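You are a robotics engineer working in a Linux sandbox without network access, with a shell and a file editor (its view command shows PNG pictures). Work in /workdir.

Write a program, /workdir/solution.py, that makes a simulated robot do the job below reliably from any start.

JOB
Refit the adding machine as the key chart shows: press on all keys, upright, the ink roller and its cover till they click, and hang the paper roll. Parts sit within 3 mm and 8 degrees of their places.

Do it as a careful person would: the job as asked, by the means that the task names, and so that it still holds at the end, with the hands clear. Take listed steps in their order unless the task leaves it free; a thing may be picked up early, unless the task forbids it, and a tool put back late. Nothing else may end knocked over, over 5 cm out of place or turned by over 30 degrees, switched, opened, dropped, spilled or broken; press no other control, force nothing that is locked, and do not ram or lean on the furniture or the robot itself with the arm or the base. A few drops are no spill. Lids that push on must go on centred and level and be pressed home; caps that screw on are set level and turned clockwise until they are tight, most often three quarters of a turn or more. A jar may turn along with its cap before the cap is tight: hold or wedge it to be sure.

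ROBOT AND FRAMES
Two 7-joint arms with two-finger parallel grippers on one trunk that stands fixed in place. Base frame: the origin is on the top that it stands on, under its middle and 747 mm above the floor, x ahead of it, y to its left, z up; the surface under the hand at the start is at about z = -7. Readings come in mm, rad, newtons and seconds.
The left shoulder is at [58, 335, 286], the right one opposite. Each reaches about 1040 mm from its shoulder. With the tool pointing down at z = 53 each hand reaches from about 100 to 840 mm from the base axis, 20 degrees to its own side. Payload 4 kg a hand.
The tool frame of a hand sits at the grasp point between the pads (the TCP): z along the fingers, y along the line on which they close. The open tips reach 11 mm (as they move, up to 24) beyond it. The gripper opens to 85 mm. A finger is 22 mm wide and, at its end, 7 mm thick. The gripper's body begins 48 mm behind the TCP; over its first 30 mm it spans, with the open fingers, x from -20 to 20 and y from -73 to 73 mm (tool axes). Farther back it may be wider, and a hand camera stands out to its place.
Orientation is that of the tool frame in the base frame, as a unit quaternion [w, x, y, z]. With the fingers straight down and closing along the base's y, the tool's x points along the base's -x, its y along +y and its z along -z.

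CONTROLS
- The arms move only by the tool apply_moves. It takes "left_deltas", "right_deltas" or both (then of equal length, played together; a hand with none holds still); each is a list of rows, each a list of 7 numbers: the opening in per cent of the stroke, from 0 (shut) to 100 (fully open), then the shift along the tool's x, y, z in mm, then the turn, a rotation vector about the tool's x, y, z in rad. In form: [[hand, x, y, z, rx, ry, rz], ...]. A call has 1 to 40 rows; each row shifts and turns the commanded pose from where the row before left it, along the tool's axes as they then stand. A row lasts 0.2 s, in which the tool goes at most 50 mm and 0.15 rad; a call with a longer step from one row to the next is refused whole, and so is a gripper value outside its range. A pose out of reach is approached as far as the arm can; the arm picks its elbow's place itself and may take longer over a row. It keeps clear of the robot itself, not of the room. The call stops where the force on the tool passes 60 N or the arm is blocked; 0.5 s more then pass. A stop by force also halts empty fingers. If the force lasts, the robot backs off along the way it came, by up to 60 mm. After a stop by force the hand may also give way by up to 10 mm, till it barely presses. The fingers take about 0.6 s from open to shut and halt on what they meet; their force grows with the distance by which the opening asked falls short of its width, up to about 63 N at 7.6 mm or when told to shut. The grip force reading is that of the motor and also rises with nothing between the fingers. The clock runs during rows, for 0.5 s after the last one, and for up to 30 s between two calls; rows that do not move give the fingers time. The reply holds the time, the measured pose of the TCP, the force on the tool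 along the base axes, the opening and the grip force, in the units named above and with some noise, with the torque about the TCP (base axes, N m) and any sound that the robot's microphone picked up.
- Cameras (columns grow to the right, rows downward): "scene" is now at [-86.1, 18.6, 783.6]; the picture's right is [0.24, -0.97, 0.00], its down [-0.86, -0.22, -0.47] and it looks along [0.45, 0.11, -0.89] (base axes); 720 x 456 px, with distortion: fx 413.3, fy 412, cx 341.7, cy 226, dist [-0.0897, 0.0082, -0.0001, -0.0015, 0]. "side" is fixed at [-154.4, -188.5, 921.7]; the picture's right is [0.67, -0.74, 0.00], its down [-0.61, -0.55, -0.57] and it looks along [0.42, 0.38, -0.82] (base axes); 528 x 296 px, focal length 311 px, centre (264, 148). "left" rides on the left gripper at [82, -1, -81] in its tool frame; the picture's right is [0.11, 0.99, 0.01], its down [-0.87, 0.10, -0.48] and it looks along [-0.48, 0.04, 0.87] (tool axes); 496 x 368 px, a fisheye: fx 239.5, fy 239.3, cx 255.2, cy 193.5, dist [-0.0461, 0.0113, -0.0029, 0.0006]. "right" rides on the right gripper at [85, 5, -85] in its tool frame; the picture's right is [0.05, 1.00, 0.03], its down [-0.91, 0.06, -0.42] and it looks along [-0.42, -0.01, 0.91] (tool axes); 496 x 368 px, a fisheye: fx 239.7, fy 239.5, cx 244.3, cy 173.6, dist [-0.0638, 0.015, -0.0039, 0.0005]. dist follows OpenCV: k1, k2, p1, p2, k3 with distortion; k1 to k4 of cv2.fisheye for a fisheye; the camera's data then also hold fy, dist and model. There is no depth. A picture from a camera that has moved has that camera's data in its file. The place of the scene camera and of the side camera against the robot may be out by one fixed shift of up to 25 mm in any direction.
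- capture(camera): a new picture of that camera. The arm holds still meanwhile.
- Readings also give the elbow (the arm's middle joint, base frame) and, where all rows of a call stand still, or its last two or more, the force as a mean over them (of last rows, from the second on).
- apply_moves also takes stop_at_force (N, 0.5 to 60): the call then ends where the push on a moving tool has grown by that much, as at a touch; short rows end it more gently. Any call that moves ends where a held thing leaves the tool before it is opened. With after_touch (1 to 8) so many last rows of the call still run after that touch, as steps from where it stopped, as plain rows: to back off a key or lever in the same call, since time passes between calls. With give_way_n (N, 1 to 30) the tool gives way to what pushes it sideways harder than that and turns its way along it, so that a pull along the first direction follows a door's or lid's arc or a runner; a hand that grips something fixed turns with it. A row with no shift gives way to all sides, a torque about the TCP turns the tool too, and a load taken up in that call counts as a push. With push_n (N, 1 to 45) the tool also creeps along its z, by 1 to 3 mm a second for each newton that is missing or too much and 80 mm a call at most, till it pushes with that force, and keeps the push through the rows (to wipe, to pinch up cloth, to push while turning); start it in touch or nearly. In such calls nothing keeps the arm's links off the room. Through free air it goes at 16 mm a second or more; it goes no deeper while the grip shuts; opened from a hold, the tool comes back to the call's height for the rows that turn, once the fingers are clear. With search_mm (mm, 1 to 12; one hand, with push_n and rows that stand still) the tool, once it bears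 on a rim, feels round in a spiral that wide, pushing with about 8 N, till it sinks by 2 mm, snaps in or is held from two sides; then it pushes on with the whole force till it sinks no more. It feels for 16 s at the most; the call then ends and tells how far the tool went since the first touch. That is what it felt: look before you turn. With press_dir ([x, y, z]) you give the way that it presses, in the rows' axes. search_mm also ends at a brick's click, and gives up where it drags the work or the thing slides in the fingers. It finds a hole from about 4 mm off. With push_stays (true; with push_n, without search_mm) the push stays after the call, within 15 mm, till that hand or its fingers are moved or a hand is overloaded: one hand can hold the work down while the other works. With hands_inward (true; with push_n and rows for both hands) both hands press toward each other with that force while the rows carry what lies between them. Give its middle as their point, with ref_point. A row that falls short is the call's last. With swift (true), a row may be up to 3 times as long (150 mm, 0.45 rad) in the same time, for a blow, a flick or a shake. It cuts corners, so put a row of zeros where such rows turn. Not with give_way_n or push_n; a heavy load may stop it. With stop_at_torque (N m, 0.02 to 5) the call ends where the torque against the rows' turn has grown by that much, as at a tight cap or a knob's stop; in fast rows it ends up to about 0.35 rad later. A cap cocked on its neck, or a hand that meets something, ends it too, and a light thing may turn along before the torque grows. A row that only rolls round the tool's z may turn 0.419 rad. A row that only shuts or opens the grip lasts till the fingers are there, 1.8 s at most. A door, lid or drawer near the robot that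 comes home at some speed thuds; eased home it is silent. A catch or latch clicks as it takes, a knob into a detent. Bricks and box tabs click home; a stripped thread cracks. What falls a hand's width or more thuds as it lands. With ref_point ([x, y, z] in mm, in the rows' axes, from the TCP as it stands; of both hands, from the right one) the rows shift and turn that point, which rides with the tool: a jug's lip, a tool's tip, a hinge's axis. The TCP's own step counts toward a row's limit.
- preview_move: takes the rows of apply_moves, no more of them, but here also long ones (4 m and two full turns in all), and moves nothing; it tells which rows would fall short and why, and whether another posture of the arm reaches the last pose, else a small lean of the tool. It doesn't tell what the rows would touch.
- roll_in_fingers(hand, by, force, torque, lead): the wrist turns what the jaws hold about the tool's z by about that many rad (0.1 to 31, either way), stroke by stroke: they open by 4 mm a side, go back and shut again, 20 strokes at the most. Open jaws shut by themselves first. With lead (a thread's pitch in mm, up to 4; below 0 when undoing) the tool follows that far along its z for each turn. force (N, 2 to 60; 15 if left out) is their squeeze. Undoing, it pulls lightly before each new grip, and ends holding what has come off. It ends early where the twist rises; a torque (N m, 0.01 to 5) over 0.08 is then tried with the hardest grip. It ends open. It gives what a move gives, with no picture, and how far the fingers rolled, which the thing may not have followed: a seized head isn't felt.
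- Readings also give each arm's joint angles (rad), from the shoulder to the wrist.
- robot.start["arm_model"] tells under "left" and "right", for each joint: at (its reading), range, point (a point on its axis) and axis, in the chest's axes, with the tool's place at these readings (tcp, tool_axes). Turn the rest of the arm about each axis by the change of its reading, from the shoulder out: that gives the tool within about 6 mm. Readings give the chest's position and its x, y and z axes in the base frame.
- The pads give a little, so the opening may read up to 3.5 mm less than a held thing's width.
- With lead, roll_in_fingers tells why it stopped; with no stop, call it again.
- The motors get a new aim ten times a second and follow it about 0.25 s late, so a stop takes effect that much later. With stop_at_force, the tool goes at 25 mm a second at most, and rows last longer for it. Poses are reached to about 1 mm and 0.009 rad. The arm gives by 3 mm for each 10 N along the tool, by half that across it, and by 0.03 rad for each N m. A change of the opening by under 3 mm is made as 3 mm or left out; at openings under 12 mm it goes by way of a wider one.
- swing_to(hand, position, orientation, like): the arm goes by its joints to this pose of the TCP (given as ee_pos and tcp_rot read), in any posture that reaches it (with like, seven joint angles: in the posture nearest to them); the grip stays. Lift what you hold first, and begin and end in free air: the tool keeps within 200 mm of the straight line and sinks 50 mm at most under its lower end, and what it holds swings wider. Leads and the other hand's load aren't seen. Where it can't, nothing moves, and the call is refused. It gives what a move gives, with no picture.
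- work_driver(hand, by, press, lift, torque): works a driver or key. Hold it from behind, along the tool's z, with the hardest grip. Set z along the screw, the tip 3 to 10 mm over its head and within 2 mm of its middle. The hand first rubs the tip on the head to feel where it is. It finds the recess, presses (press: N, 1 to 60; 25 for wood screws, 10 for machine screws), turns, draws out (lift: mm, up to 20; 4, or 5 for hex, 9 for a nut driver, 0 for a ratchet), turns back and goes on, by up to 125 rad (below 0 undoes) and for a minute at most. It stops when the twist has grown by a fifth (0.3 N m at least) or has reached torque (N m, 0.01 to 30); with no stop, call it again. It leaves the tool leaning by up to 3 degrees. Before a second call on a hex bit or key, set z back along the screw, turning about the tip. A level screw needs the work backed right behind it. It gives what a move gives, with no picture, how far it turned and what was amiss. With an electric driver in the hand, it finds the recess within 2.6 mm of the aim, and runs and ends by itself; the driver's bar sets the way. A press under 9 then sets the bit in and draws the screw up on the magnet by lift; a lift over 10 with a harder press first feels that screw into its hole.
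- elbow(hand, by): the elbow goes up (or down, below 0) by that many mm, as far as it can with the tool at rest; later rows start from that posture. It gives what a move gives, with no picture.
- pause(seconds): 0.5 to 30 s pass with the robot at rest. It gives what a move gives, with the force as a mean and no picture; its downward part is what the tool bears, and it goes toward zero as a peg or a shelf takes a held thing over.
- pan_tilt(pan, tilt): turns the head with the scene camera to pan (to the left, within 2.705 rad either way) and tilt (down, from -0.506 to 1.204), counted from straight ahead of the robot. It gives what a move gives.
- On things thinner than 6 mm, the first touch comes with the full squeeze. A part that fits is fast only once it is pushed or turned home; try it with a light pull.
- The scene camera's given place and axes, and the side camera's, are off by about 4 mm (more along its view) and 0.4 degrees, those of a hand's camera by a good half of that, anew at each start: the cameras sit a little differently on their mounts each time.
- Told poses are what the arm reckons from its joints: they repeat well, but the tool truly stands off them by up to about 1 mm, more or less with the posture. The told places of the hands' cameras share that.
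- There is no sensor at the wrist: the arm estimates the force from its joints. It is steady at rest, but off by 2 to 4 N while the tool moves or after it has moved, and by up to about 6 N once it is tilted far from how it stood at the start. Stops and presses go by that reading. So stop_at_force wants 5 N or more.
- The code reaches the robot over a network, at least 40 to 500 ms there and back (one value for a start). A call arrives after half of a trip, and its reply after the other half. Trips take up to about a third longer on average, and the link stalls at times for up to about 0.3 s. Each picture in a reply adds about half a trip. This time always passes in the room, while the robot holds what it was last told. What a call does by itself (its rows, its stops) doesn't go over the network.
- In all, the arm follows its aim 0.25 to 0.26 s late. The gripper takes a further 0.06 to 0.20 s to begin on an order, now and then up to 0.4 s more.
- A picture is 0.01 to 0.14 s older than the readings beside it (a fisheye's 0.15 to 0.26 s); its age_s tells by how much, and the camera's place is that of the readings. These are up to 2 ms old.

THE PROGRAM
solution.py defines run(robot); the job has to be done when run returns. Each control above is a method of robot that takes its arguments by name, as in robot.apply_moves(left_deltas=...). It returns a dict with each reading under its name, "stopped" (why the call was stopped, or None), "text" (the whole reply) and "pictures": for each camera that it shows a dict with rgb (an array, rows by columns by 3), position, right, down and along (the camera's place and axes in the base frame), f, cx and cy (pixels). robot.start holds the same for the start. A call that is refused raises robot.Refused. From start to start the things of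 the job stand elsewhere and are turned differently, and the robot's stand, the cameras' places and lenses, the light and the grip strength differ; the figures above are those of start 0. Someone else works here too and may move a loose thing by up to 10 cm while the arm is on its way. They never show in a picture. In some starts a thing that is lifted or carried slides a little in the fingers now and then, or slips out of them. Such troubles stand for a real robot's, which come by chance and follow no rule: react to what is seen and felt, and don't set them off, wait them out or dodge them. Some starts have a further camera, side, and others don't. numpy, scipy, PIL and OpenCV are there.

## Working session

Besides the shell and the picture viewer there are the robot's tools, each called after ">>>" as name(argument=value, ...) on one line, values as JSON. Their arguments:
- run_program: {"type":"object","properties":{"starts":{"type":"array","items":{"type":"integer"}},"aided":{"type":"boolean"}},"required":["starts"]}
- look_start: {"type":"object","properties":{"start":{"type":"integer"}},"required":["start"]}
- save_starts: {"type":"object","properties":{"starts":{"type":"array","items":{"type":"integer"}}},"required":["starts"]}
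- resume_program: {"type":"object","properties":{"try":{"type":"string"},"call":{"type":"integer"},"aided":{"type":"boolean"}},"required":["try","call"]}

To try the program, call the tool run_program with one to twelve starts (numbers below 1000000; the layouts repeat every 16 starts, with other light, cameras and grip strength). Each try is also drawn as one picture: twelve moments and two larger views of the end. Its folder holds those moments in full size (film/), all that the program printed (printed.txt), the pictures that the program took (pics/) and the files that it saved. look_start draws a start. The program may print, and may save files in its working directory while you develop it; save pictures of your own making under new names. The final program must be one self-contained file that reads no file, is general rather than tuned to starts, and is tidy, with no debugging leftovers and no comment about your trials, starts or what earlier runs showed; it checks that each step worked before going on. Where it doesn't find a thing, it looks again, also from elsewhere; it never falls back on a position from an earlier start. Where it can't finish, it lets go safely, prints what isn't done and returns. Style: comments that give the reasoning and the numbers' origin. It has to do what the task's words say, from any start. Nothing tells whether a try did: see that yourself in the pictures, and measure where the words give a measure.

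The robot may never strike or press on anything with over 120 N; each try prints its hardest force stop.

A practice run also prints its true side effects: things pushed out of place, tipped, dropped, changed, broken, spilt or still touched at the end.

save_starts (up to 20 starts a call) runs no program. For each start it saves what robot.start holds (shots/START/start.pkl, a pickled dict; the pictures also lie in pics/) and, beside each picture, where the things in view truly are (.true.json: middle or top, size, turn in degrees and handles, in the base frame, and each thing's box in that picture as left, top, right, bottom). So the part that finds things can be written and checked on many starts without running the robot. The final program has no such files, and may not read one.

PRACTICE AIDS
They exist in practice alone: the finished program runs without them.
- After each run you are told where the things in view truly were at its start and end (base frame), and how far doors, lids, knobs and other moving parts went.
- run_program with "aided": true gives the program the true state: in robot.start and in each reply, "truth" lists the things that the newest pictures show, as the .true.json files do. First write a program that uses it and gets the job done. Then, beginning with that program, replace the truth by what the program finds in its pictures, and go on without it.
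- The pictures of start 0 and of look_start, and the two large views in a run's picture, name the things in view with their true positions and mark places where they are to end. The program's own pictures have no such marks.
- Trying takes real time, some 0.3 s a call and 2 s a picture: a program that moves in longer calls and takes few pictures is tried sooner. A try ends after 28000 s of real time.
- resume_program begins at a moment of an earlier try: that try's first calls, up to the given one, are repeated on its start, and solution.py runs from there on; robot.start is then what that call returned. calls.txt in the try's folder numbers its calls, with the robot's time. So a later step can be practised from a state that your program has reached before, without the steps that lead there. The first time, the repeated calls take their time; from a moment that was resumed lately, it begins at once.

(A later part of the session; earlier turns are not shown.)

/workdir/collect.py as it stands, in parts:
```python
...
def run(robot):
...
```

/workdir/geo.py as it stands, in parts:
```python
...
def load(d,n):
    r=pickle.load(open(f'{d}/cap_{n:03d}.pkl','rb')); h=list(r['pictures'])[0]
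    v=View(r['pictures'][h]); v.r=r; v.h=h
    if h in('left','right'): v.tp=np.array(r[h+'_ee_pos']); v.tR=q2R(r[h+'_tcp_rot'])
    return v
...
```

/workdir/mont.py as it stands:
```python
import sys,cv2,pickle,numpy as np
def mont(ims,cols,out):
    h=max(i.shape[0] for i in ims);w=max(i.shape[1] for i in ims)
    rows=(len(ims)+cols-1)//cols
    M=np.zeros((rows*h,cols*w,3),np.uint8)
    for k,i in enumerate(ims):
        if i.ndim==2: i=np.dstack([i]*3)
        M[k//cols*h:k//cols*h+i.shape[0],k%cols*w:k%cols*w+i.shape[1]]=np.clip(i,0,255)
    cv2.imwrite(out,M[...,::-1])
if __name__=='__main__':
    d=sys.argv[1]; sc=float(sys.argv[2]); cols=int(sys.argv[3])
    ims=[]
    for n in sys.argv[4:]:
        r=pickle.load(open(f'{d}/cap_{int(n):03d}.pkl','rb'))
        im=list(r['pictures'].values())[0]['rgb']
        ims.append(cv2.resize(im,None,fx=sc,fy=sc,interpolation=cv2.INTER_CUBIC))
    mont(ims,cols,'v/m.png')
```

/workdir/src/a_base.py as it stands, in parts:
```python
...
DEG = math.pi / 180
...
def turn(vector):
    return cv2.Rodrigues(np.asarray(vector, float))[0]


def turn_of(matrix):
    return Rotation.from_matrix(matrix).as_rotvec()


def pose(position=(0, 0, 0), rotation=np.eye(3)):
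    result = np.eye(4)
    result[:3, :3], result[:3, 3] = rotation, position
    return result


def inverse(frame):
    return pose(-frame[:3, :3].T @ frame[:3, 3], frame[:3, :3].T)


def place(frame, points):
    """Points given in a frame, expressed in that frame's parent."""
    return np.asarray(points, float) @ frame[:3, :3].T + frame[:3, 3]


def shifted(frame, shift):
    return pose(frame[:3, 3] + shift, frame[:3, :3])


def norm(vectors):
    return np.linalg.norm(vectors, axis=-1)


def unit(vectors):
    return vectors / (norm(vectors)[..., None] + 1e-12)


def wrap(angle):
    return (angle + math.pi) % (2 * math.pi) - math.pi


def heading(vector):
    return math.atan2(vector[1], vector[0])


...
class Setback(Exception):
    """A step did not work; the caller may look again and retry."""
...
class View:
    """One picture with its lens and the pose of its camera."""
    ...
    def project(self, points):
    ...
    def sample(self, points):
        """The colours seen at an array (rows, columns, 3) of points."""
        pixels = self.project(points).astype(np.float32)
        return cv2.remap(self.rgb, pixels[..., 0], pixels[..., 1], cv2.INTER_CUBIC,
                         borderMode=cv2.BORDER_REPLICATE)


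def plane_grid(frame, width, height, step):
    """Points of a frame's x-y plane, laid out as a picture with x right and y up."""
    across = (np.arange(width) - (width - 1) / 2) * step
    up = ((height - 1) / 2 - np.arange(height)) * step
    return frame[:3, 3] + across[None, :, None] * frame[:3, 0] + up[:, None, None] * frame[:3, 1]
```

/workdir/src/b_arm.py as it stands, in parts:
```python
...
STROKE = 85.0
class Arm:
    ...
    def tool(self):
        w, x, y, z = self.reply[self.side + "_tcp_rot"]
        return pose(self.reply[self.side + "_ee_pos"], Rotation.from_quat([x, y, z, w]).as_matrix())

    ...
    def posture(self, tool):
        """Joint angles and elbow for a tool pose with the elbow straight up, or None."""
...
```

```bash
cd /workdir
python3 -c "
import pickle,glob
for i in list(range(18))+[21,32,1005]:
    d=pickle.load(open(f'shots/{i}/start.pkl','rb'))
    print(i,[round(x,1) for x in d['left_joint angles']],[round(x) for x in d['left_elbow']],[round(x,1) for x in d['right_joint angles']],[round(x) for x in d['right_elbow']])
"; head -9 runs/007_start2/log.txt | cut -c1-200
```

```text
0 [-0.4, 0.3, 0.4, 1.5, -0.1, 1.3, -2.4] [189, 388, 682] [0.9, 0.4, 0.0, 1.3, -0.0, 1.4, 2.3] [178, -197, 667]
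1 [0.1, 0.3, 0.6, 1.8, -0.2, 1.1, -2.6] [184, 319, 688] [0.7, 0.3, -0.1, 1.6, 0.0, 1.2, 2.4] [170, -248, 684]
2 [2.0, -0.7, 1.4, 1.8, 0.6, 1.5, 2.5] [182, 549, 624] [0.6, 0.3, -0.2, 1.5, 0.0, 1.3, 2.4] [160, -266, 689]
3 [0.0, 0.3, -0.5, 1.5, 0.1, 1.4, 2.6] [164, 331, 694] [-0.2, 0.4, -0.8, 1.7, 0.3, 1.2, 2.5] [198, -365, 682]
4 [-0.2, 0.3, -0.8, 1.7, 0.2, 1.3, 2.5] [182, 368, 687] [0.1, 0.4, -0.5, 1.4, 0.2, 1.4, 2.5] [206, -316, 680]
5 [-0.2, 0.0, 0.3, 1.6, -0.0, 1.5, -2.5] [79, 341, 706] [0.9, 0.5, 0.0, 1.4, -0.0, 1.3, 2.3] [184, -182, 660]
6 [0.4, 0.6, 1.1, 1.5, -0.6, 1.4, -2.4] [290, 241, 627] [0.7, 0.3, -0.0, 1.4, 0.0, 1.5, 2.4] [154, -255, 689]
7 [0.0, 0.3, 0.7, 1.6, -0.2, 1.3, -2.5] [207, 330, 680] [0.8, 0.3, -0.0, 1.4, 0.0, 1.4, 2.3] [164, -236, 683]
8 [0.5, 0.4, 1.1, 1.4, -0.3, 1.6, -2.7] [208, 251, 672] [0.7, 0.4, -0.1, 1.6, 0.0, 1.2, 2.3] [176, -233, 679]
9 [-0.4, 0.4, 0.4, 1.4, -0.2, 1.4, -2.3] [213, 397, 672] [0.9, 0.5, 0.0, 1.4, -0.0, 1.3, 2.3] [184, -190, 663]
10 [-0.9, 0.1, 0.2, 1.7, -0.0, 1.3, -2.1] [81, 363, 705] [0.2, 0.4, -0.5, 1.4, 0.2, 1.3, 2.4] [221, -301, 674]
11 [2.0, -0.7, 1.3, 1.7, 0.7, 1.6, 2.4] [184, 562, 614] [0.8, 0.4, 0.0, 1.4, 0.0, 1.4, 2.3] [166, -227, 680]
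12 [0.0, 0.4, 0.6, 1.6, -0.2, 1.2, -2.5] [214, 336, 678] [0.9, 0.4, 0.0, 1.4, -0.0, 1.4, 2.3] [178, -201, 669]
13 [-0.3, 0.3, -0.6, 1.6, 0.2, 1.2, 2.8] [191, 380, 683] [-0.1, 0.3, -0.7, 1.5, 0.2, 1.4, 2.5] [180, -347, 689]
14 [-0.1, 0.3, -0.7, 1.7, 0.2, 1.2, 2.5] [199, 352, 683] [-0.5, 0.6, -1.1, 1.5, 0.5, 1.4, 2.5] [250, -438, 646]
15 [0.4, 0.3, 0.7, 1.8, -0.2, 1.2, -2.8] [173, 287, 689] [0.8, 0.4, -0.0, 1.6, 0.0, 1.2, 2.3] [176, -228, 677]
16 [0.0, 0.3, 0.6, 1.6, -0.2, 1.3, -2.5] [203, 334, 682] [0.8, 0.4, -0.0, 1.4, 0.0, 1.4, 2.3] [168, -232, 680]
17 [0.7, 0.5, 1.2, 1.7, -0.5, 1.3, -2.5] [237, 207, 648] [0.8, 0.3, -0.0, 1.4, 0.0, 1.4, 2.3] [165, -239, 683]
21 [-0.0, 0.3, 0.7, 1.3, -0.2, 1.5, -2.5] [204, 343, 681] [0.9, 0.5, 0.0, 1.2, -0.0, 1.5, 2.2] [180, -177, 659]
32 [0.3, 0.4, 0.9, 1.5, -0.3, 1.4, -2.5] [206, 297, 679] [0.9, 0.4, 0.0, 1.4, -0.0, 1.4, 2.3] [177, -203, 669]
1005 [-0.8, 0.6, -1.4, 1.7, 0.6, 1.4, 2.5] [216, 498, 639] [-0.1, 0.3, -0.8, 1.6, 0.2, 1.4, 2.5] [191, -355, 685]
left [346.4  418.66 330.  ] err 0.6 0.004 q [ 1.45 -0.47  1.24  1.83  0.45  1.48  2.  ] mine [-0.3  -0.02  0.    1.8   0.    1.35  2.6 ] [48.2, 515.0, 663.9] None rt 1.4 
right [ 358.3  -359.95  330.  ] err 0.1 0.007 q [ 0.07 -0.03  0.17  1.81  0.01  1.35  2.6 ] mine [-0.1  -0.02  0.    1.8  -0.    1.36  2.6 ] [51.1, -336.0, 705.9] None rt 1.5 
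left [441.93 448.21 165.  ] err 0.8 0.002 q [ 2.04 -0.63  2.01  1.91  0.66  1.04  1.45] mine [-0.3   0.39  0.    1.88 -0.    0.88  2.07] [182.9, 540.1, 630.1] None rt 1.2 
left [457.8  290.07 165.  ] err 0.5 0.002 q [ 2.42 -0.66  1.96  1.91  0.7   1.07  1.42] mine [ 0.1   0.39  0.    1.88 -0.    0.88  2.07] [259.2, 486.0, 622.9] None rt 1.1 
left [328.45 303.04 165.  ] err 0.5 0.002 q [ 2.06 -0.44  1.68  2.29  0.58  0.89  1.41] mine [0.1  0.13 0.   2.26 0.   0.76 2.07] [153.0, 478.0, 669.1] None rt 1.1 
left [313.43 422.58 165.  ] err 0.4 0.005 q [ 1.61 -0.42  1.7   2.29  0.55  0.88  1.44] mine [-0.35  0.13  0.    2.26  0.    0.76  2.07] [80.1, 496.0, 671.9] None rt 1.1 
left [247.91 523.69 165.  ] err 0.2 0.006 q [ 1.16 -0.41  1.71  2.29  0.55  0.87  1.45] mine [-0.8   0.13  0.    2.26  0.    0.76  2.07] [6.8, 483.2, 674.1] None rt 1.2 
left [168.51  50.39 110.  ] err 78.9 0.241 q [ 3.06 -0.75  1.64  2.26  0.91  1.05  0.99] mine [1.2  0.32 0.   2.26 0.   0.56 2.  ] [344.0, 340.9, 597.0] None rt 2.1 BAD
clock: 25.3
```

```bash
cd /workdir; cat > dev.py <<'EOF'
import glob,pickle,copy,time,sys,os
for _f in sorted(glob.glob('/workdir/src/*.py')): exec(compile(open(_f).read(),_f,'exec'))
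from mont import mont
np.set_printoptions(precision=2,suppress=True,linewidth=200)
DATA={int(f.split('start')[1].split('/')[0]):f for f in glob.glob('/workdir/runs/00[678]_start*/data.pkl')}
def load(n):
    D=pickle.load(open(DATA[n],'rb')); D['views']=[]
    for d in D['data']:
        if 'pic' not in d: continue
        v=View(d['pic']); v.tag=d['tag']; v.side=d['side']; v.truth={t['name']:t for t in d['truth']}
        if d['side']!='scene': v.tool=v.camera@inverse(D['mount'][d['side']]); v.gap=d['gap']
        D['views'].append(v)
    D['s']=D['truth']['adding machine']['size'][1]/267
    return D
def sel(D,tag=None,side=None): return [v for v in D['views'] if (tag is None or v.tag==tag) and (side is None or v.side==side)]
def u8(im,g=1): return np.ascontiguousarray(np.clip(im*g,0,255).astype(np.uint8))
EOF
cat > t4.py <<'EOF'
from dev import *
ims=[]
for n,side in ((13,'right'),(5,'left')):
    D=load(n)
    for v in sel(D,'fingers',side):
        fr=v.tool@pose([11,0,5],np.column_stack([Y,Z,X]))
        im=u8(v.sample(plane_grid(fr,880,400,1/7.)),1.7)
        for k in range(-6,7): im[::4,440+k*70]=(255,0,0)
        for k in range(-2,4): im[200-(k*10-5)*7,::4]=(255,0,0)
        if v.gap>80 or v.gap<25: ims.append(im)
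mont([ims[i] for i in (0,3,1,4,2,5)],2,'v/m.png')
EOF
python3 t4.py
```

```text
(no output)
```

View /workdir/v/m.png

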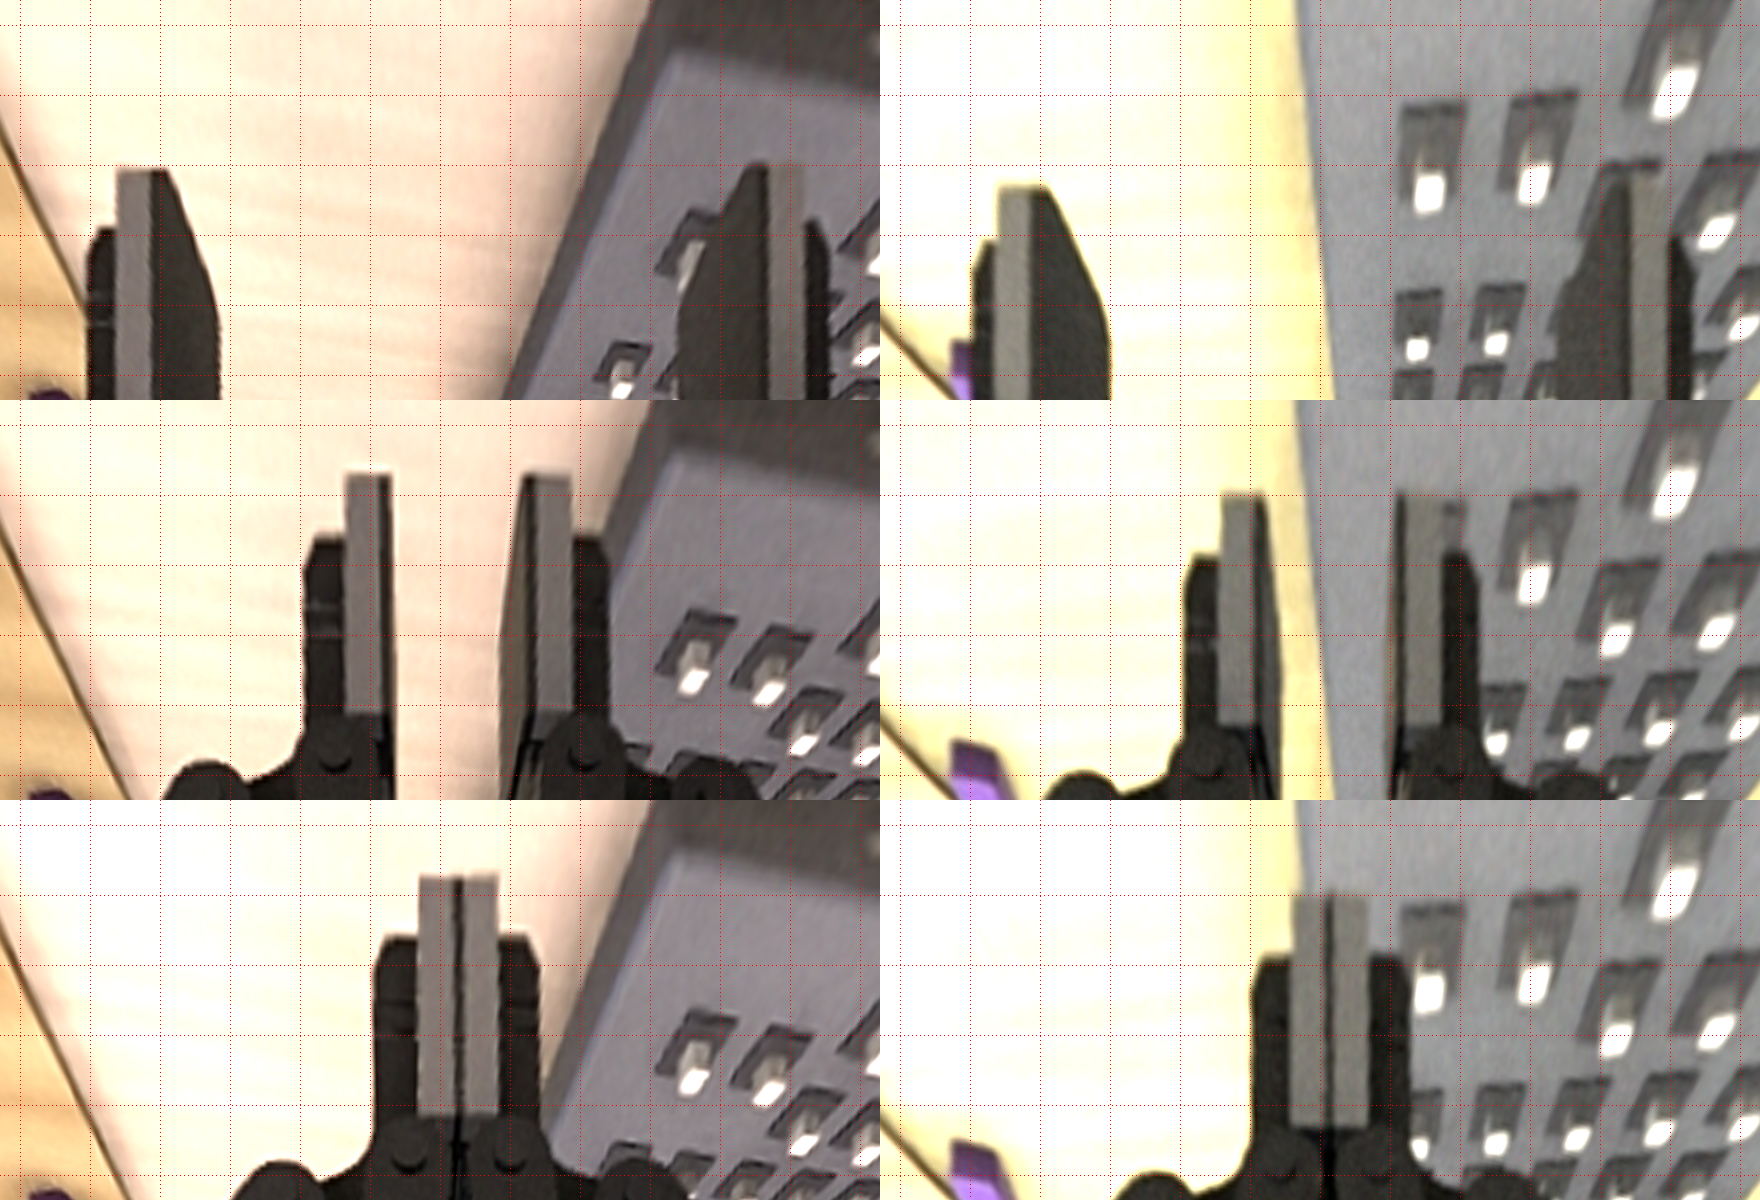

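```bash
cd /workdir; cat > t5.py <<'EOF'
from dev import *
D=load(13); m=D['truth']['adding machine']; s=D['s']
M=pose([m['centre'][0],m['centre'][1],m['foot_top_z'][0]],turn(Z*m['yaw']*DEG))@pose([0,-39*s,0])
ims=[]
v=sel(D,'survey','right')[2]
for v,sx in [(sel(D,'plus keycap')[0],80),(sel(D,'divide keycap')[0],-80)]:
    im=u8(v.sample(plane_grid(M@pose([sx,40,30],np.column_stack([Y,Z,X])),1400,400,.2)),1.8)
    for k in range(0,1400,50): im[::4,k]=(255,0,0)
    for k in range(0,400,50): im[k,::4]=(255,0,0)
    ims.append(im)
mont(ims,1,'v/m.png')
g=v.rgb.max(2)>12; ys,xs=np.nonzero(g); print(np.hypot(xs-247.5,ys-183.5).max(), np.percentile(np.hypot(xs-v.centre[0],ys-v.centre[1]),[99,99.9,100]),v.centre,v.focal)
for n in (0,1,2,3):
  for sd in ('left','right'):
    v=sel(load(n),'survey',sd)[0]; g=cv2.blur(v.rgb.max(2),(3,3))>25; ys,xs=np.nonzero(g); print(np.hypot(xs-247.5,ys-183.5).max().round(), np.hypot(xs-v.centre[0],ys-v.centre[1]).max().round(),v.centre,v.focal)
EOF
python3 t5.py
```

```text
272.533484181302 [259.63 262.96 263.55] [243.5 173.9] [239.6 239.4]
271.0 259.0 [255.2 193.5] [239.5 239.3]
262.0 253.0 [244.3 173.6] [239.7 239.5]
266.0 261.0 [251.5 186.9] [237.8 237.6]
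261.0 256.0 [242.5 181.2] [227.9 227.7]
258.0 251.0 [253.5 189.2] [225.5 225.3]
263.0 250.0 [234.3 188.7] [232.4 232.2]
274.0 261.0 [258.9 176.7] [236.2 236. ]
259.0 254.0 [252.5 180.8] [241.3 241.1]
```

View /workdir/v/m.png

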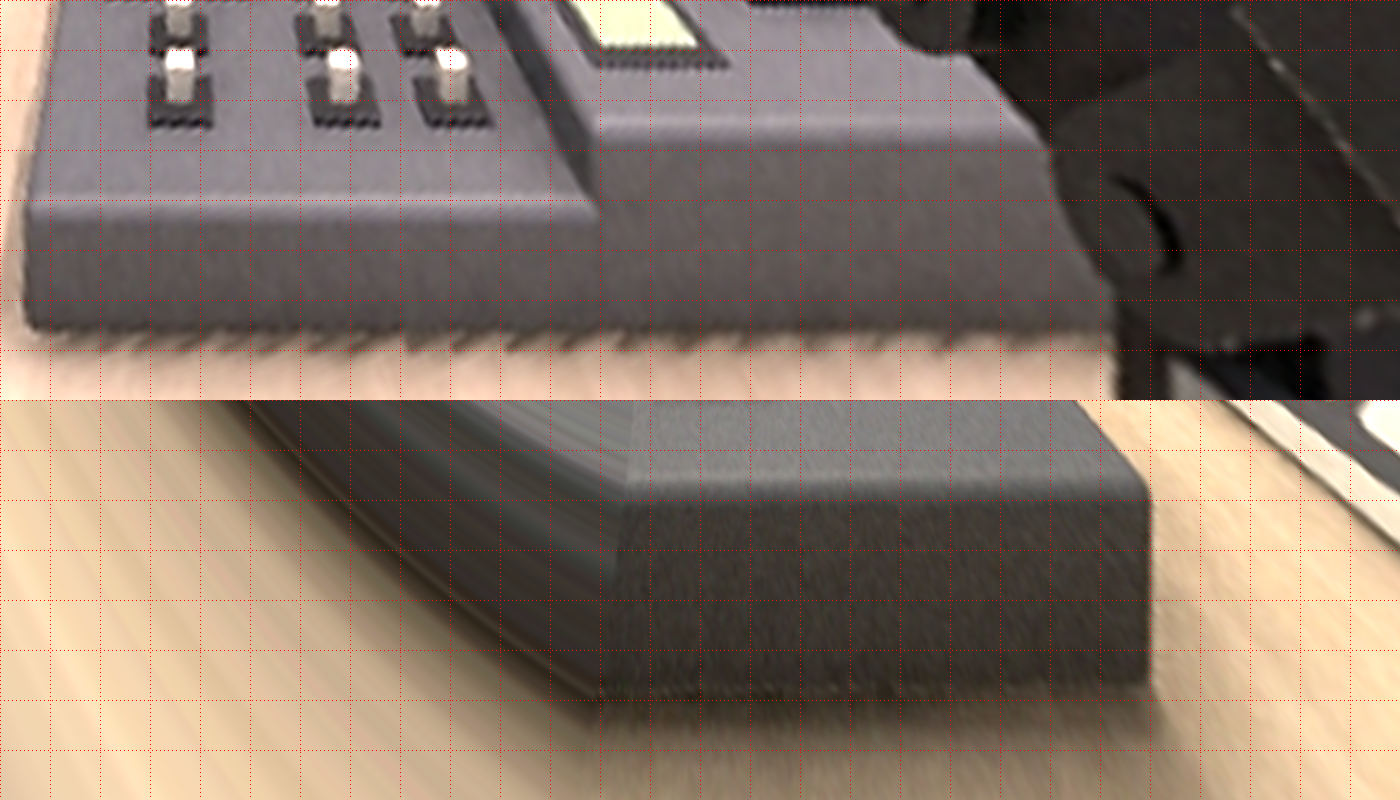

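```bash
cd /workdir; cat > src/c_edges.py <<'EOF'


# ----------------------------------------------------------------------------
# Edges: known shapes are laid over a picture and drawn to the edges found there
# ----------------------------------------------------------------------------
FINGER_WIDTH, FINGER_THICKNESS = 22.0, 6.6
BRIGHTER, DARKER = np.ones(3) / 3, -np.ones(3) / 3   # how a shape differs from its surroundings


def tip_reach(gap):
    """How far the fingertips end beyond the TCP. They swing on 57 mm links: 10.5 mm open, 23.7 at a key's width."""
    return math.sqrt(57.15 ** 2 - (gap / 2 - 5.7) ** 2) - 33.3


class Box:
    """A box round the origin of its frame, with edges rounded by a radius."""

    def __init__(self, frame, size, radius=0.0):
        self.frame, self.half, self.radius = frame, np.asarray(size, float) / 2, radius

    def distance(self, points):
        """Signed distance of points from the surface, below 0 inside."""
        excess = np.abs(place(inverse(self.frame), points)) - self.half
        return norm(np.maximum(excess, 0)) + np.minimum(excess.max(-1), 0)

    def hides(self, eye, points):
        """Whether the box lies between the eye and each point."""
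        back = inverse(self.frame)
        start = place(back, eye)
        way = place(back, points) - start + 1e-9
        low, high = (-self.half - start) / way, (self.half - start) / way
        enter, leave = np.minimum(low, high).max(-1), np.maximum(low, high).min(-1)
        return (enter < leave) & (enter < 1) & (leave > 0)

    def outline(self, eye, spacing, foot=True):
        """Points on the silhouette seen from the eye, and its outward normals there."""
        eye = place(inverse(self.frame), eye)
        core = self.half - self.radius
        points, normals = [np.zeros((0, 3))], [np.zeros((0, 3))]
        for along, (i, j) in enumerate([(1, 2), (0, 2), (0, 1)]):
            for a, b in itertools.product((-1, 1), repeat=2):
                # An edge is on the silhouette where just one of its two faces looks at the eye.
                if (a * eye[i] > self.half[i]) == (b * eye[j] > self.half[j]) or (j == 2 and b < 0 and not foot):
                    continue
                count = max(2, round(2 * core[along] / spacing))
                edge = np.zeros((count, 3))
                edge[:, along] = core[along] * ((2 * np.arange(count) + 1) / count - 1) * 0.9
                edge[:, i], edge[:, j] = a * core[i], b * core[j]
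                normal = unit(np.cross(np.eye(3)[along], edge[0] - eye))
                normal *= np.sign(a * normal[i] + b * normal[j])
                points.append(edge + self.radius * normal)
                normals.append(np.tile(normal, (count, 1)))
        return place(self.frame, np.vstack(points)), np.vstack(normals) @ self.frame[:3, :3].T

    def rim(self, eye, spacing):
        """Points round the top face, and the normals that lead away from it in the picture."""
        eye = place(inverse(self.frame), eye)
        # On a rounded edge the shade changes most half way round the rounding.
        half = self.half - self.radius * (1 - math.sqrt(0.5))
        points, normals = [], []
        for (along, across), sign in itertools.product([(0, 1), (1, 0)], (-1, 1)):
            count = max(2, round(2 * half[along] / spacing))
            edge = np.tile(half * [sign, sign, 1], (count, 1))
            edge[:, along] = (half[along] - 1.2) * ((2 * np.arange(count) + 1) / count - 1)
            normal = unit(np.cross(np.eye(3)[along], edge[0] - eye))
            points.append(edge)
            normals.append(np.tile(normal * np.sign(sign * normal[across]), (count, 1)))
        return place(self.frame, np.vstack(points)), np.vstack(normals) @ self.frame[:3, :3].T


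def hand_boxes(tool, gap):
    """The parts of a hand that its own camera cannot see through, with a millimetre to spare."""
    tip = tip_reach(gap)
    fingers = [Box(tool @ pose([0, side * (gap / 2 + 6.5), tip - 19]), (24, 15, 40)) for side in (-1, 1)]
    return fingers + [Box(tool @ pose([0, 0, tip - 66]), (42, 150, 60))]


def visible(view, points, blockers=()):
    """Which points are inside the picture and not hidden by the hand or the given boxes."""
    pixels = view.project(points)
    rows, columns = view.rgb.shape[:2]
    seen = np.all((pixels > 3) & (pixels < [columns - 4, rows - 4]), -1)
    if view.fisheye:
        seen &= norm(pixels - view.centre) < 235    # the lens draws a circle of about 245 px
    if view.tool is not None and view.gap is not None:
        blockers = [*blockers, *hand_boxes(view.tool, view.gap)]
    for box in blockers:
        seen &= ~box.hides(view.eye, points)
    return seen


class Edges:
    """Edges found in one view. Each is a plane through the camera on which a point of the model has to lie."""

    def __init__(self, view, frame, scale, shapes, reach):
        """shapes: (points, outward normals, colour weights, least contrast) in the base frame."""
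        points, normals = np.vstack([s[0] for s in shapes]), np.vstack([s[1] for s in shapes])
        colours = np.vstack([np.broadcast_to(s[2], s[0].shape) for s in shapes])
        least = np.concatenate([np.full(len(s[0]), s[3]) for s in shapes])
        self.view, self.sought = view, len(points)
        if not len(points):
            self.points, self.planes, self.offsets = points, points, np.zeros(0)
            return
        step = 0.2
        offsets = np.arange(-reach - 3 * step, reach + 3.5 * step, step)
        along = np.cross(normals, unit(points - view.eye))
        lines = points[:, None] + normals[:, None] * offsets[None, :, None]
        colour = np.mean([view.sample(lines + k * along[:, None]) for k in (-0.6, 0, 0.6)], 0)
        slope = -gaussian_filter1d(np.einsum("ijk,ik->ij", colour, colours), 1.5, order=1, axis=1, mode="nearest") / step
        peak = slope[:, 3:-3].argmax(1) + 3
        before, at, after = (slope[np.arange(len(peak)), peak + k] for k in (-1, 0, 1))
        found = (at > least) & (at >= before) & (at >= after)
        offset = offsets[peak] + step * (after - before) / (2 * np.maximum(2 * at - before - after, 1e-6))
        planes = unit(np.cross(points + normals * offset[:, None] - view.eye, along))
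        self.offsets = offset[found]
        self.points = place(inverse(frame), points[found]) / scale
        self.planes = planes[found] @ view.camera[:3, :3]

    def misfit(self, frame, scale=1.0, camera=None):
        relative = inverse(self.view.camera if camera is None else camera) @ frame
        return np.sum(place(relative, self.points * scale) * self.planes, 1)

    def agreeing(self, frame, scale=1.0):
        return int(np.sum(np.abs(self.misfit(frame, scale)) < 0.6))


def nudged(frame, change):
    """A frame shifted by change[:3] and turned about its origin by change[3:], both in its parent's axes."""
    return pose(frame[:3, 3] + change[:3], turn(change[3:6]) @ frame[:3, :3])


def solve(misfit, spreads, tolerance):
    """The changes that make a misfit least. Each is expected within its spread; outliers count for little."""
    spreads = np.asarray(spreads, float)
    values = np.zeros(len(spreads))
    start = misfit(values)
    slopes = np.column_stack([(misfit(spreads * 1e-3 * e) - start) / 1e-3 for e in np.eye(len(spreads))])
    for index in range(12):
        errors = misfit(values * spreads)
        width = tolerance * max(1.0, 3.0 - 0.4 * index)
        weighted = slopes.T / (1 + (errors / width) ** 2) ** 2 / tolerance ** 2
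        values -= np.linalg.solve(weighted @ slopes + np.eye(len(values)), weighted @ errors + values)
    return values * spreads
EOF
cat > src/d_machine.py <<'EOF'


# ----------------------------------------------------------------------------
# The adding machine
# ----------------------------------------------------------------------------
# Its shape at scale 1, triangulated with the hand cameras. The frame lies on the table under the
# middle stem of the top row, x to the user's right and y toward the display. The machine and all
# its parts share one scale, which is measured along with the pose.
PITCH = 25.0
STEM_TOP = 38.0
# Column and row of each stem; the long keys span two cells.
STEMS = [(c, r) for r in range(3) for c in range(5) if r < 2 or c < 3] + [(3, 2.5), (4, 2.5), (0.5, 3), (2, 3)]
# Boxes as: y of the middle, height of the top, size, rounding.
SHAPES = {
    "deck": (18.0, 25.0, (160.0, 226.0, 25.0), 3.0),
    "hump": (74.5, 42.0, (160.0, 113.0, 42.0), 3.0),
    "display": (43.0, 45.0, (112.3, 22.4, 1.0), 0.0),
    "plinth": (96.0, 49.0, (78.2, 42.6, 7.0), 0.0),
    "peg": (96.0, 58.0, (12.0, 6.0, 10.0), 0.0),
}


class Machine:
    """Where the machine stands, how large it is, and the boxes of the parts on it."""

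    def __init__(self, frame, scale):
        self.frame, self.scale = frame, scale
        self.fitted = {}

    def box(self, x, y, top, size, radius=0.0):
        middle = self.scale * np.array([x, y, top - size[2] / 2])
        return Box(self.frame @ pose(middle), self.scale * np.array(size), self.scale * radius)

    def shape(self, name):
        return self.box(0, *SHAPES[name])

    def stem(self, cell):
        return self.box((cell[0] - 2) * PITCH, -cell[1] * PITCH, STEM_TOP, (6.0, 6.0, 10.0))

    def edges(self, view, reach, blockers=()):
        """The machine's edges in a view: the pale stems, peg and display, and the dark body against the table."""
        deck, hump = self.shape("deck"), self.shape("hump")
        pale = [self.stem(cell).rim(view.eye, 3) for cell in STEMS]
        pale += [self.shape("display").rim(view.eye, 6), self.shape("peg").rim(view.eye, 3)]
        points, normals = (np.vstack(both) for both in zip(*pale))
        blockers = [*blockers, *self.fitted.values()]
        seen = visible(view, points, [hump, *blockers])
        shapes = [(points[seen], normals[seen], BRIGHTER, 12)]
        for body in (deck, hump):
            points, normals = body.outline(view.eye, 6, foot=False)
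            seen = visible(view, points + 2 * normals, [deck, hump, *blockers])
            seen &= visible(view, points - 2 * normals, blockers)
            shapes.append((points[seen], normals[seen], DARKER, 10))
        return Edges(view, self.frame, self.scale, shapes, reach)

    def track(self, view, blockers=(), reaches=(2.5, 1.5, 1.0), rescale=0.0, rise=0.5):
        """Draws the pose to one view. Returns how many edges then agree, and how many were sought."""
        for reach in reaches:
            edges = self.edges(view, reach, blockers)
            change = solve(lambda c: edges.misfit(nudged(self.frame, c), self.scale + c[6]),
                           [5, 5, rise, 0, 0, 0.1, rescale], reach / 3)
            self.frame, self.scale = nudged(self.frame, change), self.scale + change[6]
        return edges.agreeing(self.frame, self.scale), edges.sought


def brightness(rgb):
    return np.log(np.maximum(rgb.mean(-1), 0) + 20).astype(np.float32)


def band(image, fine, coarse):
    return cv2.GaussianBlur(image, (0, 0), fine) - cv2.GaussianBlur(image, (0, 0), coarse)


def machine_sketch():
    """The machine from above at 1 mm a pixel, centred on its frame, in the grey levels that it shows."""
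    sketch = np.full((361, 361, 3), 130, np.float32)

    def paint(x, y, width, length, level):
        sketch[round(180.5 - y - length / 2):round(180.5 - y + length / 2),
               round(180.5 + x - width / 2):round(180.5 + x + width / 2)] = level

    for name, level in (("deck", 70), ("display", 140), ("plinth", 45), ("peg", 190)):
        paint(0, SHAPES[name][0], *SHAPES[name][2][:2], level)
    for column, row in STEMS:
        for size, level in ((15, 45), (7, 190)):
            paint((column - 2) * PITCH, -row * PITCH, size, size, level)
    return brightness(sketch)


def spot_machine(view, around, span, headings, scales, step):
    """Slides the sketch over the view. Returns the best correlation and the machine that it stands for."""
    size, side = int(250 / step), int((250 + 2 * span) / step)
    grid = plane_grid(pose(around + Z * STEM_TOP), side, side, step)
    picture = band(brightness(view.sample(grid)), 0.7, 5)
    picture *= cv2.erode(visible(view, grid).astype(np.uint8), np.ones((5, 5), np.uint8))
    sketch = band(machine_sketch(), 0.9 * step, 5 * step)
    best = (-1.0, None)
    for angle, scale in itertools.product(headings, scales):
        warp = cv2.getRotationMatrix2D((180, 180), angle / DEG, scale / step)
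        warp[:, 2] += (size - 1) / 2 - 180
        scores = cv2.matchTemplate(picture, cv2.warpAffine(sketch, warp, (size, size)), cv2.TM_CCOEFF_NORMED)
        _, score, _, (column, row) = cv2.minMaxLoc(scores)
        if score > best[0]:
            offset = step * np.array([column - (side - size) / 2, (side - size) / 2 - row, 0])
            best = (score, Machine(pose(around + offset, turn(Z * angle)), scale))
    return best


def finger_edges(view, reach):
    """The silhouettes of the open fingertips, whose places in the tool frame are known."""
    tip, shapes = tip_reach(STROKE), []
    for side in (-1, 1):
        pad = Box(view.tool @ pose([0, side * (STROKE + FINGER_THICKNESS) / 2, tip - 10]),
                  (FINGER_WIDTH, FINGER_THICKNESS, 20))
        points, normals = pad.outline(view.eye, 1.2)
        _, y, z = place(inverse(view.tool), points).T
        # A finger's back thickens 5 mm above its tip, and the pad goes on above the part modelled.
        free = np.where(np.abs(y) > STROKE / 2 + 0.1, z > tip - 6, z > tip - 19.5)
        shapes.append((points[free], normals[free], DARKER, 15))
    return Edges(view, view.tool, 1.0, shapes, reach)


def calibrate(machine, machine_views, finger_views):
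    """Fits the machine and one hand camera's mount together. Returns the mount.

    The fingers fix where the camera sits; the machine, seen from several sides, fixes how it is turned.
    """
    mount = inverse(finger_views[0].tool) @ finger_views[0].camera
    # Until height and scale are known, each view needs a fit of its own to find the right edges.
    on_machine = []
    for view in machine_views:
        angles = heading(machine.frame[:3, 0]) + np.arange(-4, 5, 2) * DEG
        _, alone = spot_machine(view, machine.frame[:3, 3], 45, angles, (0.9, 0.95, 1.0, 1.05, 1.1), 2.0)
        agreeing, sought = alone.track(view, reaches=(3, 3, 2, 1), rescale=0.1, rise=0)
        if agreeing > max(60, 0.5 * sought):
            on_machine.append(alone.edges(view, 1.0))
            machine.frame, machine.scale = alone.frame, alone.scale
    if len(on_machine) < 2:
        raise Setback("the machine was not seen clearly from two sides")
    for reach in (4.5, 3.0, 1.5, 1.0):
        on_fingers = [finger_edges(view, reach) for view in finger_views]

        def misfit(change):
            new_mount, frame = nudged(mount, change[7:13]), nudged(machine.frame, change)
            errors = [e.misfit(np.eye(4), 1.0, new_mount) for e in on_fingers]
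            for edges, sag in zip(on_machine, change[13:].reshape(-1, 3)):
                camera = shifted(edges.view.tool, sag) @ new_mount
                errors.append(edges.misfit(frame, machine.scale + change[6], camera))
            return np.concatenate(errors)

        # The true tool stands up to 1 mm off the told one, differently in each posture.
        spreads = [5, 5, 10, 0, 0, 0.1, 0.1] + [3] * 3 + [0.005] * 3 + [0.2] * 3 * len(on_machine)
        change = solve(misfit, spreads, reach / 3)
        mount = nudged(mount, change[7:13])
        machine.frame, machine.scale = nudged(machine.frame, change), machine.scale + change[6]
        for view in {*machine_views, *finger_views}:
            view.camera = view.tool @ mount
    calibrate.debug = (on_machine, on_fingers, change)
    return mount
EOF
cat > t6.py <<'EOF'
from dev import *
out={}
for n in sorted(DATA):
    D=load(n); m=D['truth']['adding machine']; s=D['s']
    M=pose([m['centre'][0],m['centre'][1],m['foot_top_z'][0]],turn(Z*m['yaw']*DEG))@pose([0,-39*s,0])
    t=time.time()
    sc,mc=spot_machine(sel(D,'scene')[0],np.array([320,100,-6.]),250,np.arange(0,360,5)*DEG,[1.0],4.0)
    print(n,'scene %.2f'%sc,mc.frame[:3,3]-M[:3,3],'%.1f'%(wrap(heading(mc.frame[:3,0])-m['yaw']*DEG)/DEG),'t %.1f'%(time.time()-t))
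    for side in ('left','right'):
        if n==2 and side=='left': continue
        k=Machine(mc.frame.copy(),1.0); t=time.time()
        fv=sel(D,'survey',side)
        mt=calibrate(k,sel(D,'machine',side),fv); om,of,ch=calibrate.debug
        told=D['mount'][side]; tz=[d['tool'][2,3] for d in D['data'] if d['tag']=='touch' and d['side']==side]
        print('   ',side,len(om),'/',len(sel(D,'machine',side)),'dp',k.frame[:3,3]-M[:3,3],'yaw %.1f ds %.3f'%(wrap(heading(k.frame[:3,0])-m['yaw']*DEG)/DEG,k.scale-s),'mount',mt[:3,3]-told[:3,3],1000*turn_of(mt[:3,:3]@told[:3,:3].T),'sag %.2f'%np.abs(ch[13:]).max(),'fing',sum(e.agreeing(e.view.tool) for e in of),sum(e.sought for e in of),'touch',np.array(tz)-23.7-k.frame[2,3]-45*k.scale,'t %.1f'%(time.time()-t))
        out[n,side]=(mt,k.frame,k.scale)
pickle.dump(out,open('cal.pkl','wb'))
EOF
python3 t6.py
```

```text
0 scene 0.42 [-12.46  -7.31   1.  ] 1.0 t 0.0
    left 5 / 5 dp [-0.05 -0.24  2.77] yaw 0.2 ds -0.004 mount [ 0.51 -1.43 -4.62] [-1.52 -3.51 -1.76] sag 0.19 fing 350 460 touch [-0.9] t 0.5
    right 4 / 4 dp [ 0.14 -0.71  3.27] yaw 0.5 ds -0.006 mount [-1.6   1.13 -5.22] [ 3.57  2.79 -3.56] sag 0.20 fing 190 276 touch [-1.37] t 0.4
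1 scene 0.36 [-45.93 -74.76   0.  ] 177.0 t 0.0Traceback (most recent call last):
  File "/workdir/t6.py", line 13, in <module>
    mt=calibrate(k,sel(D,'machine',side),fv); om,of,ch=calibrate.debug
  File "/workdir/src/d_machine.py", line 139, in calibrate
    raise Setback("the machine was not seen clearly from two sides")
dev.Setback: the machine was not seen clearly from two sides
```

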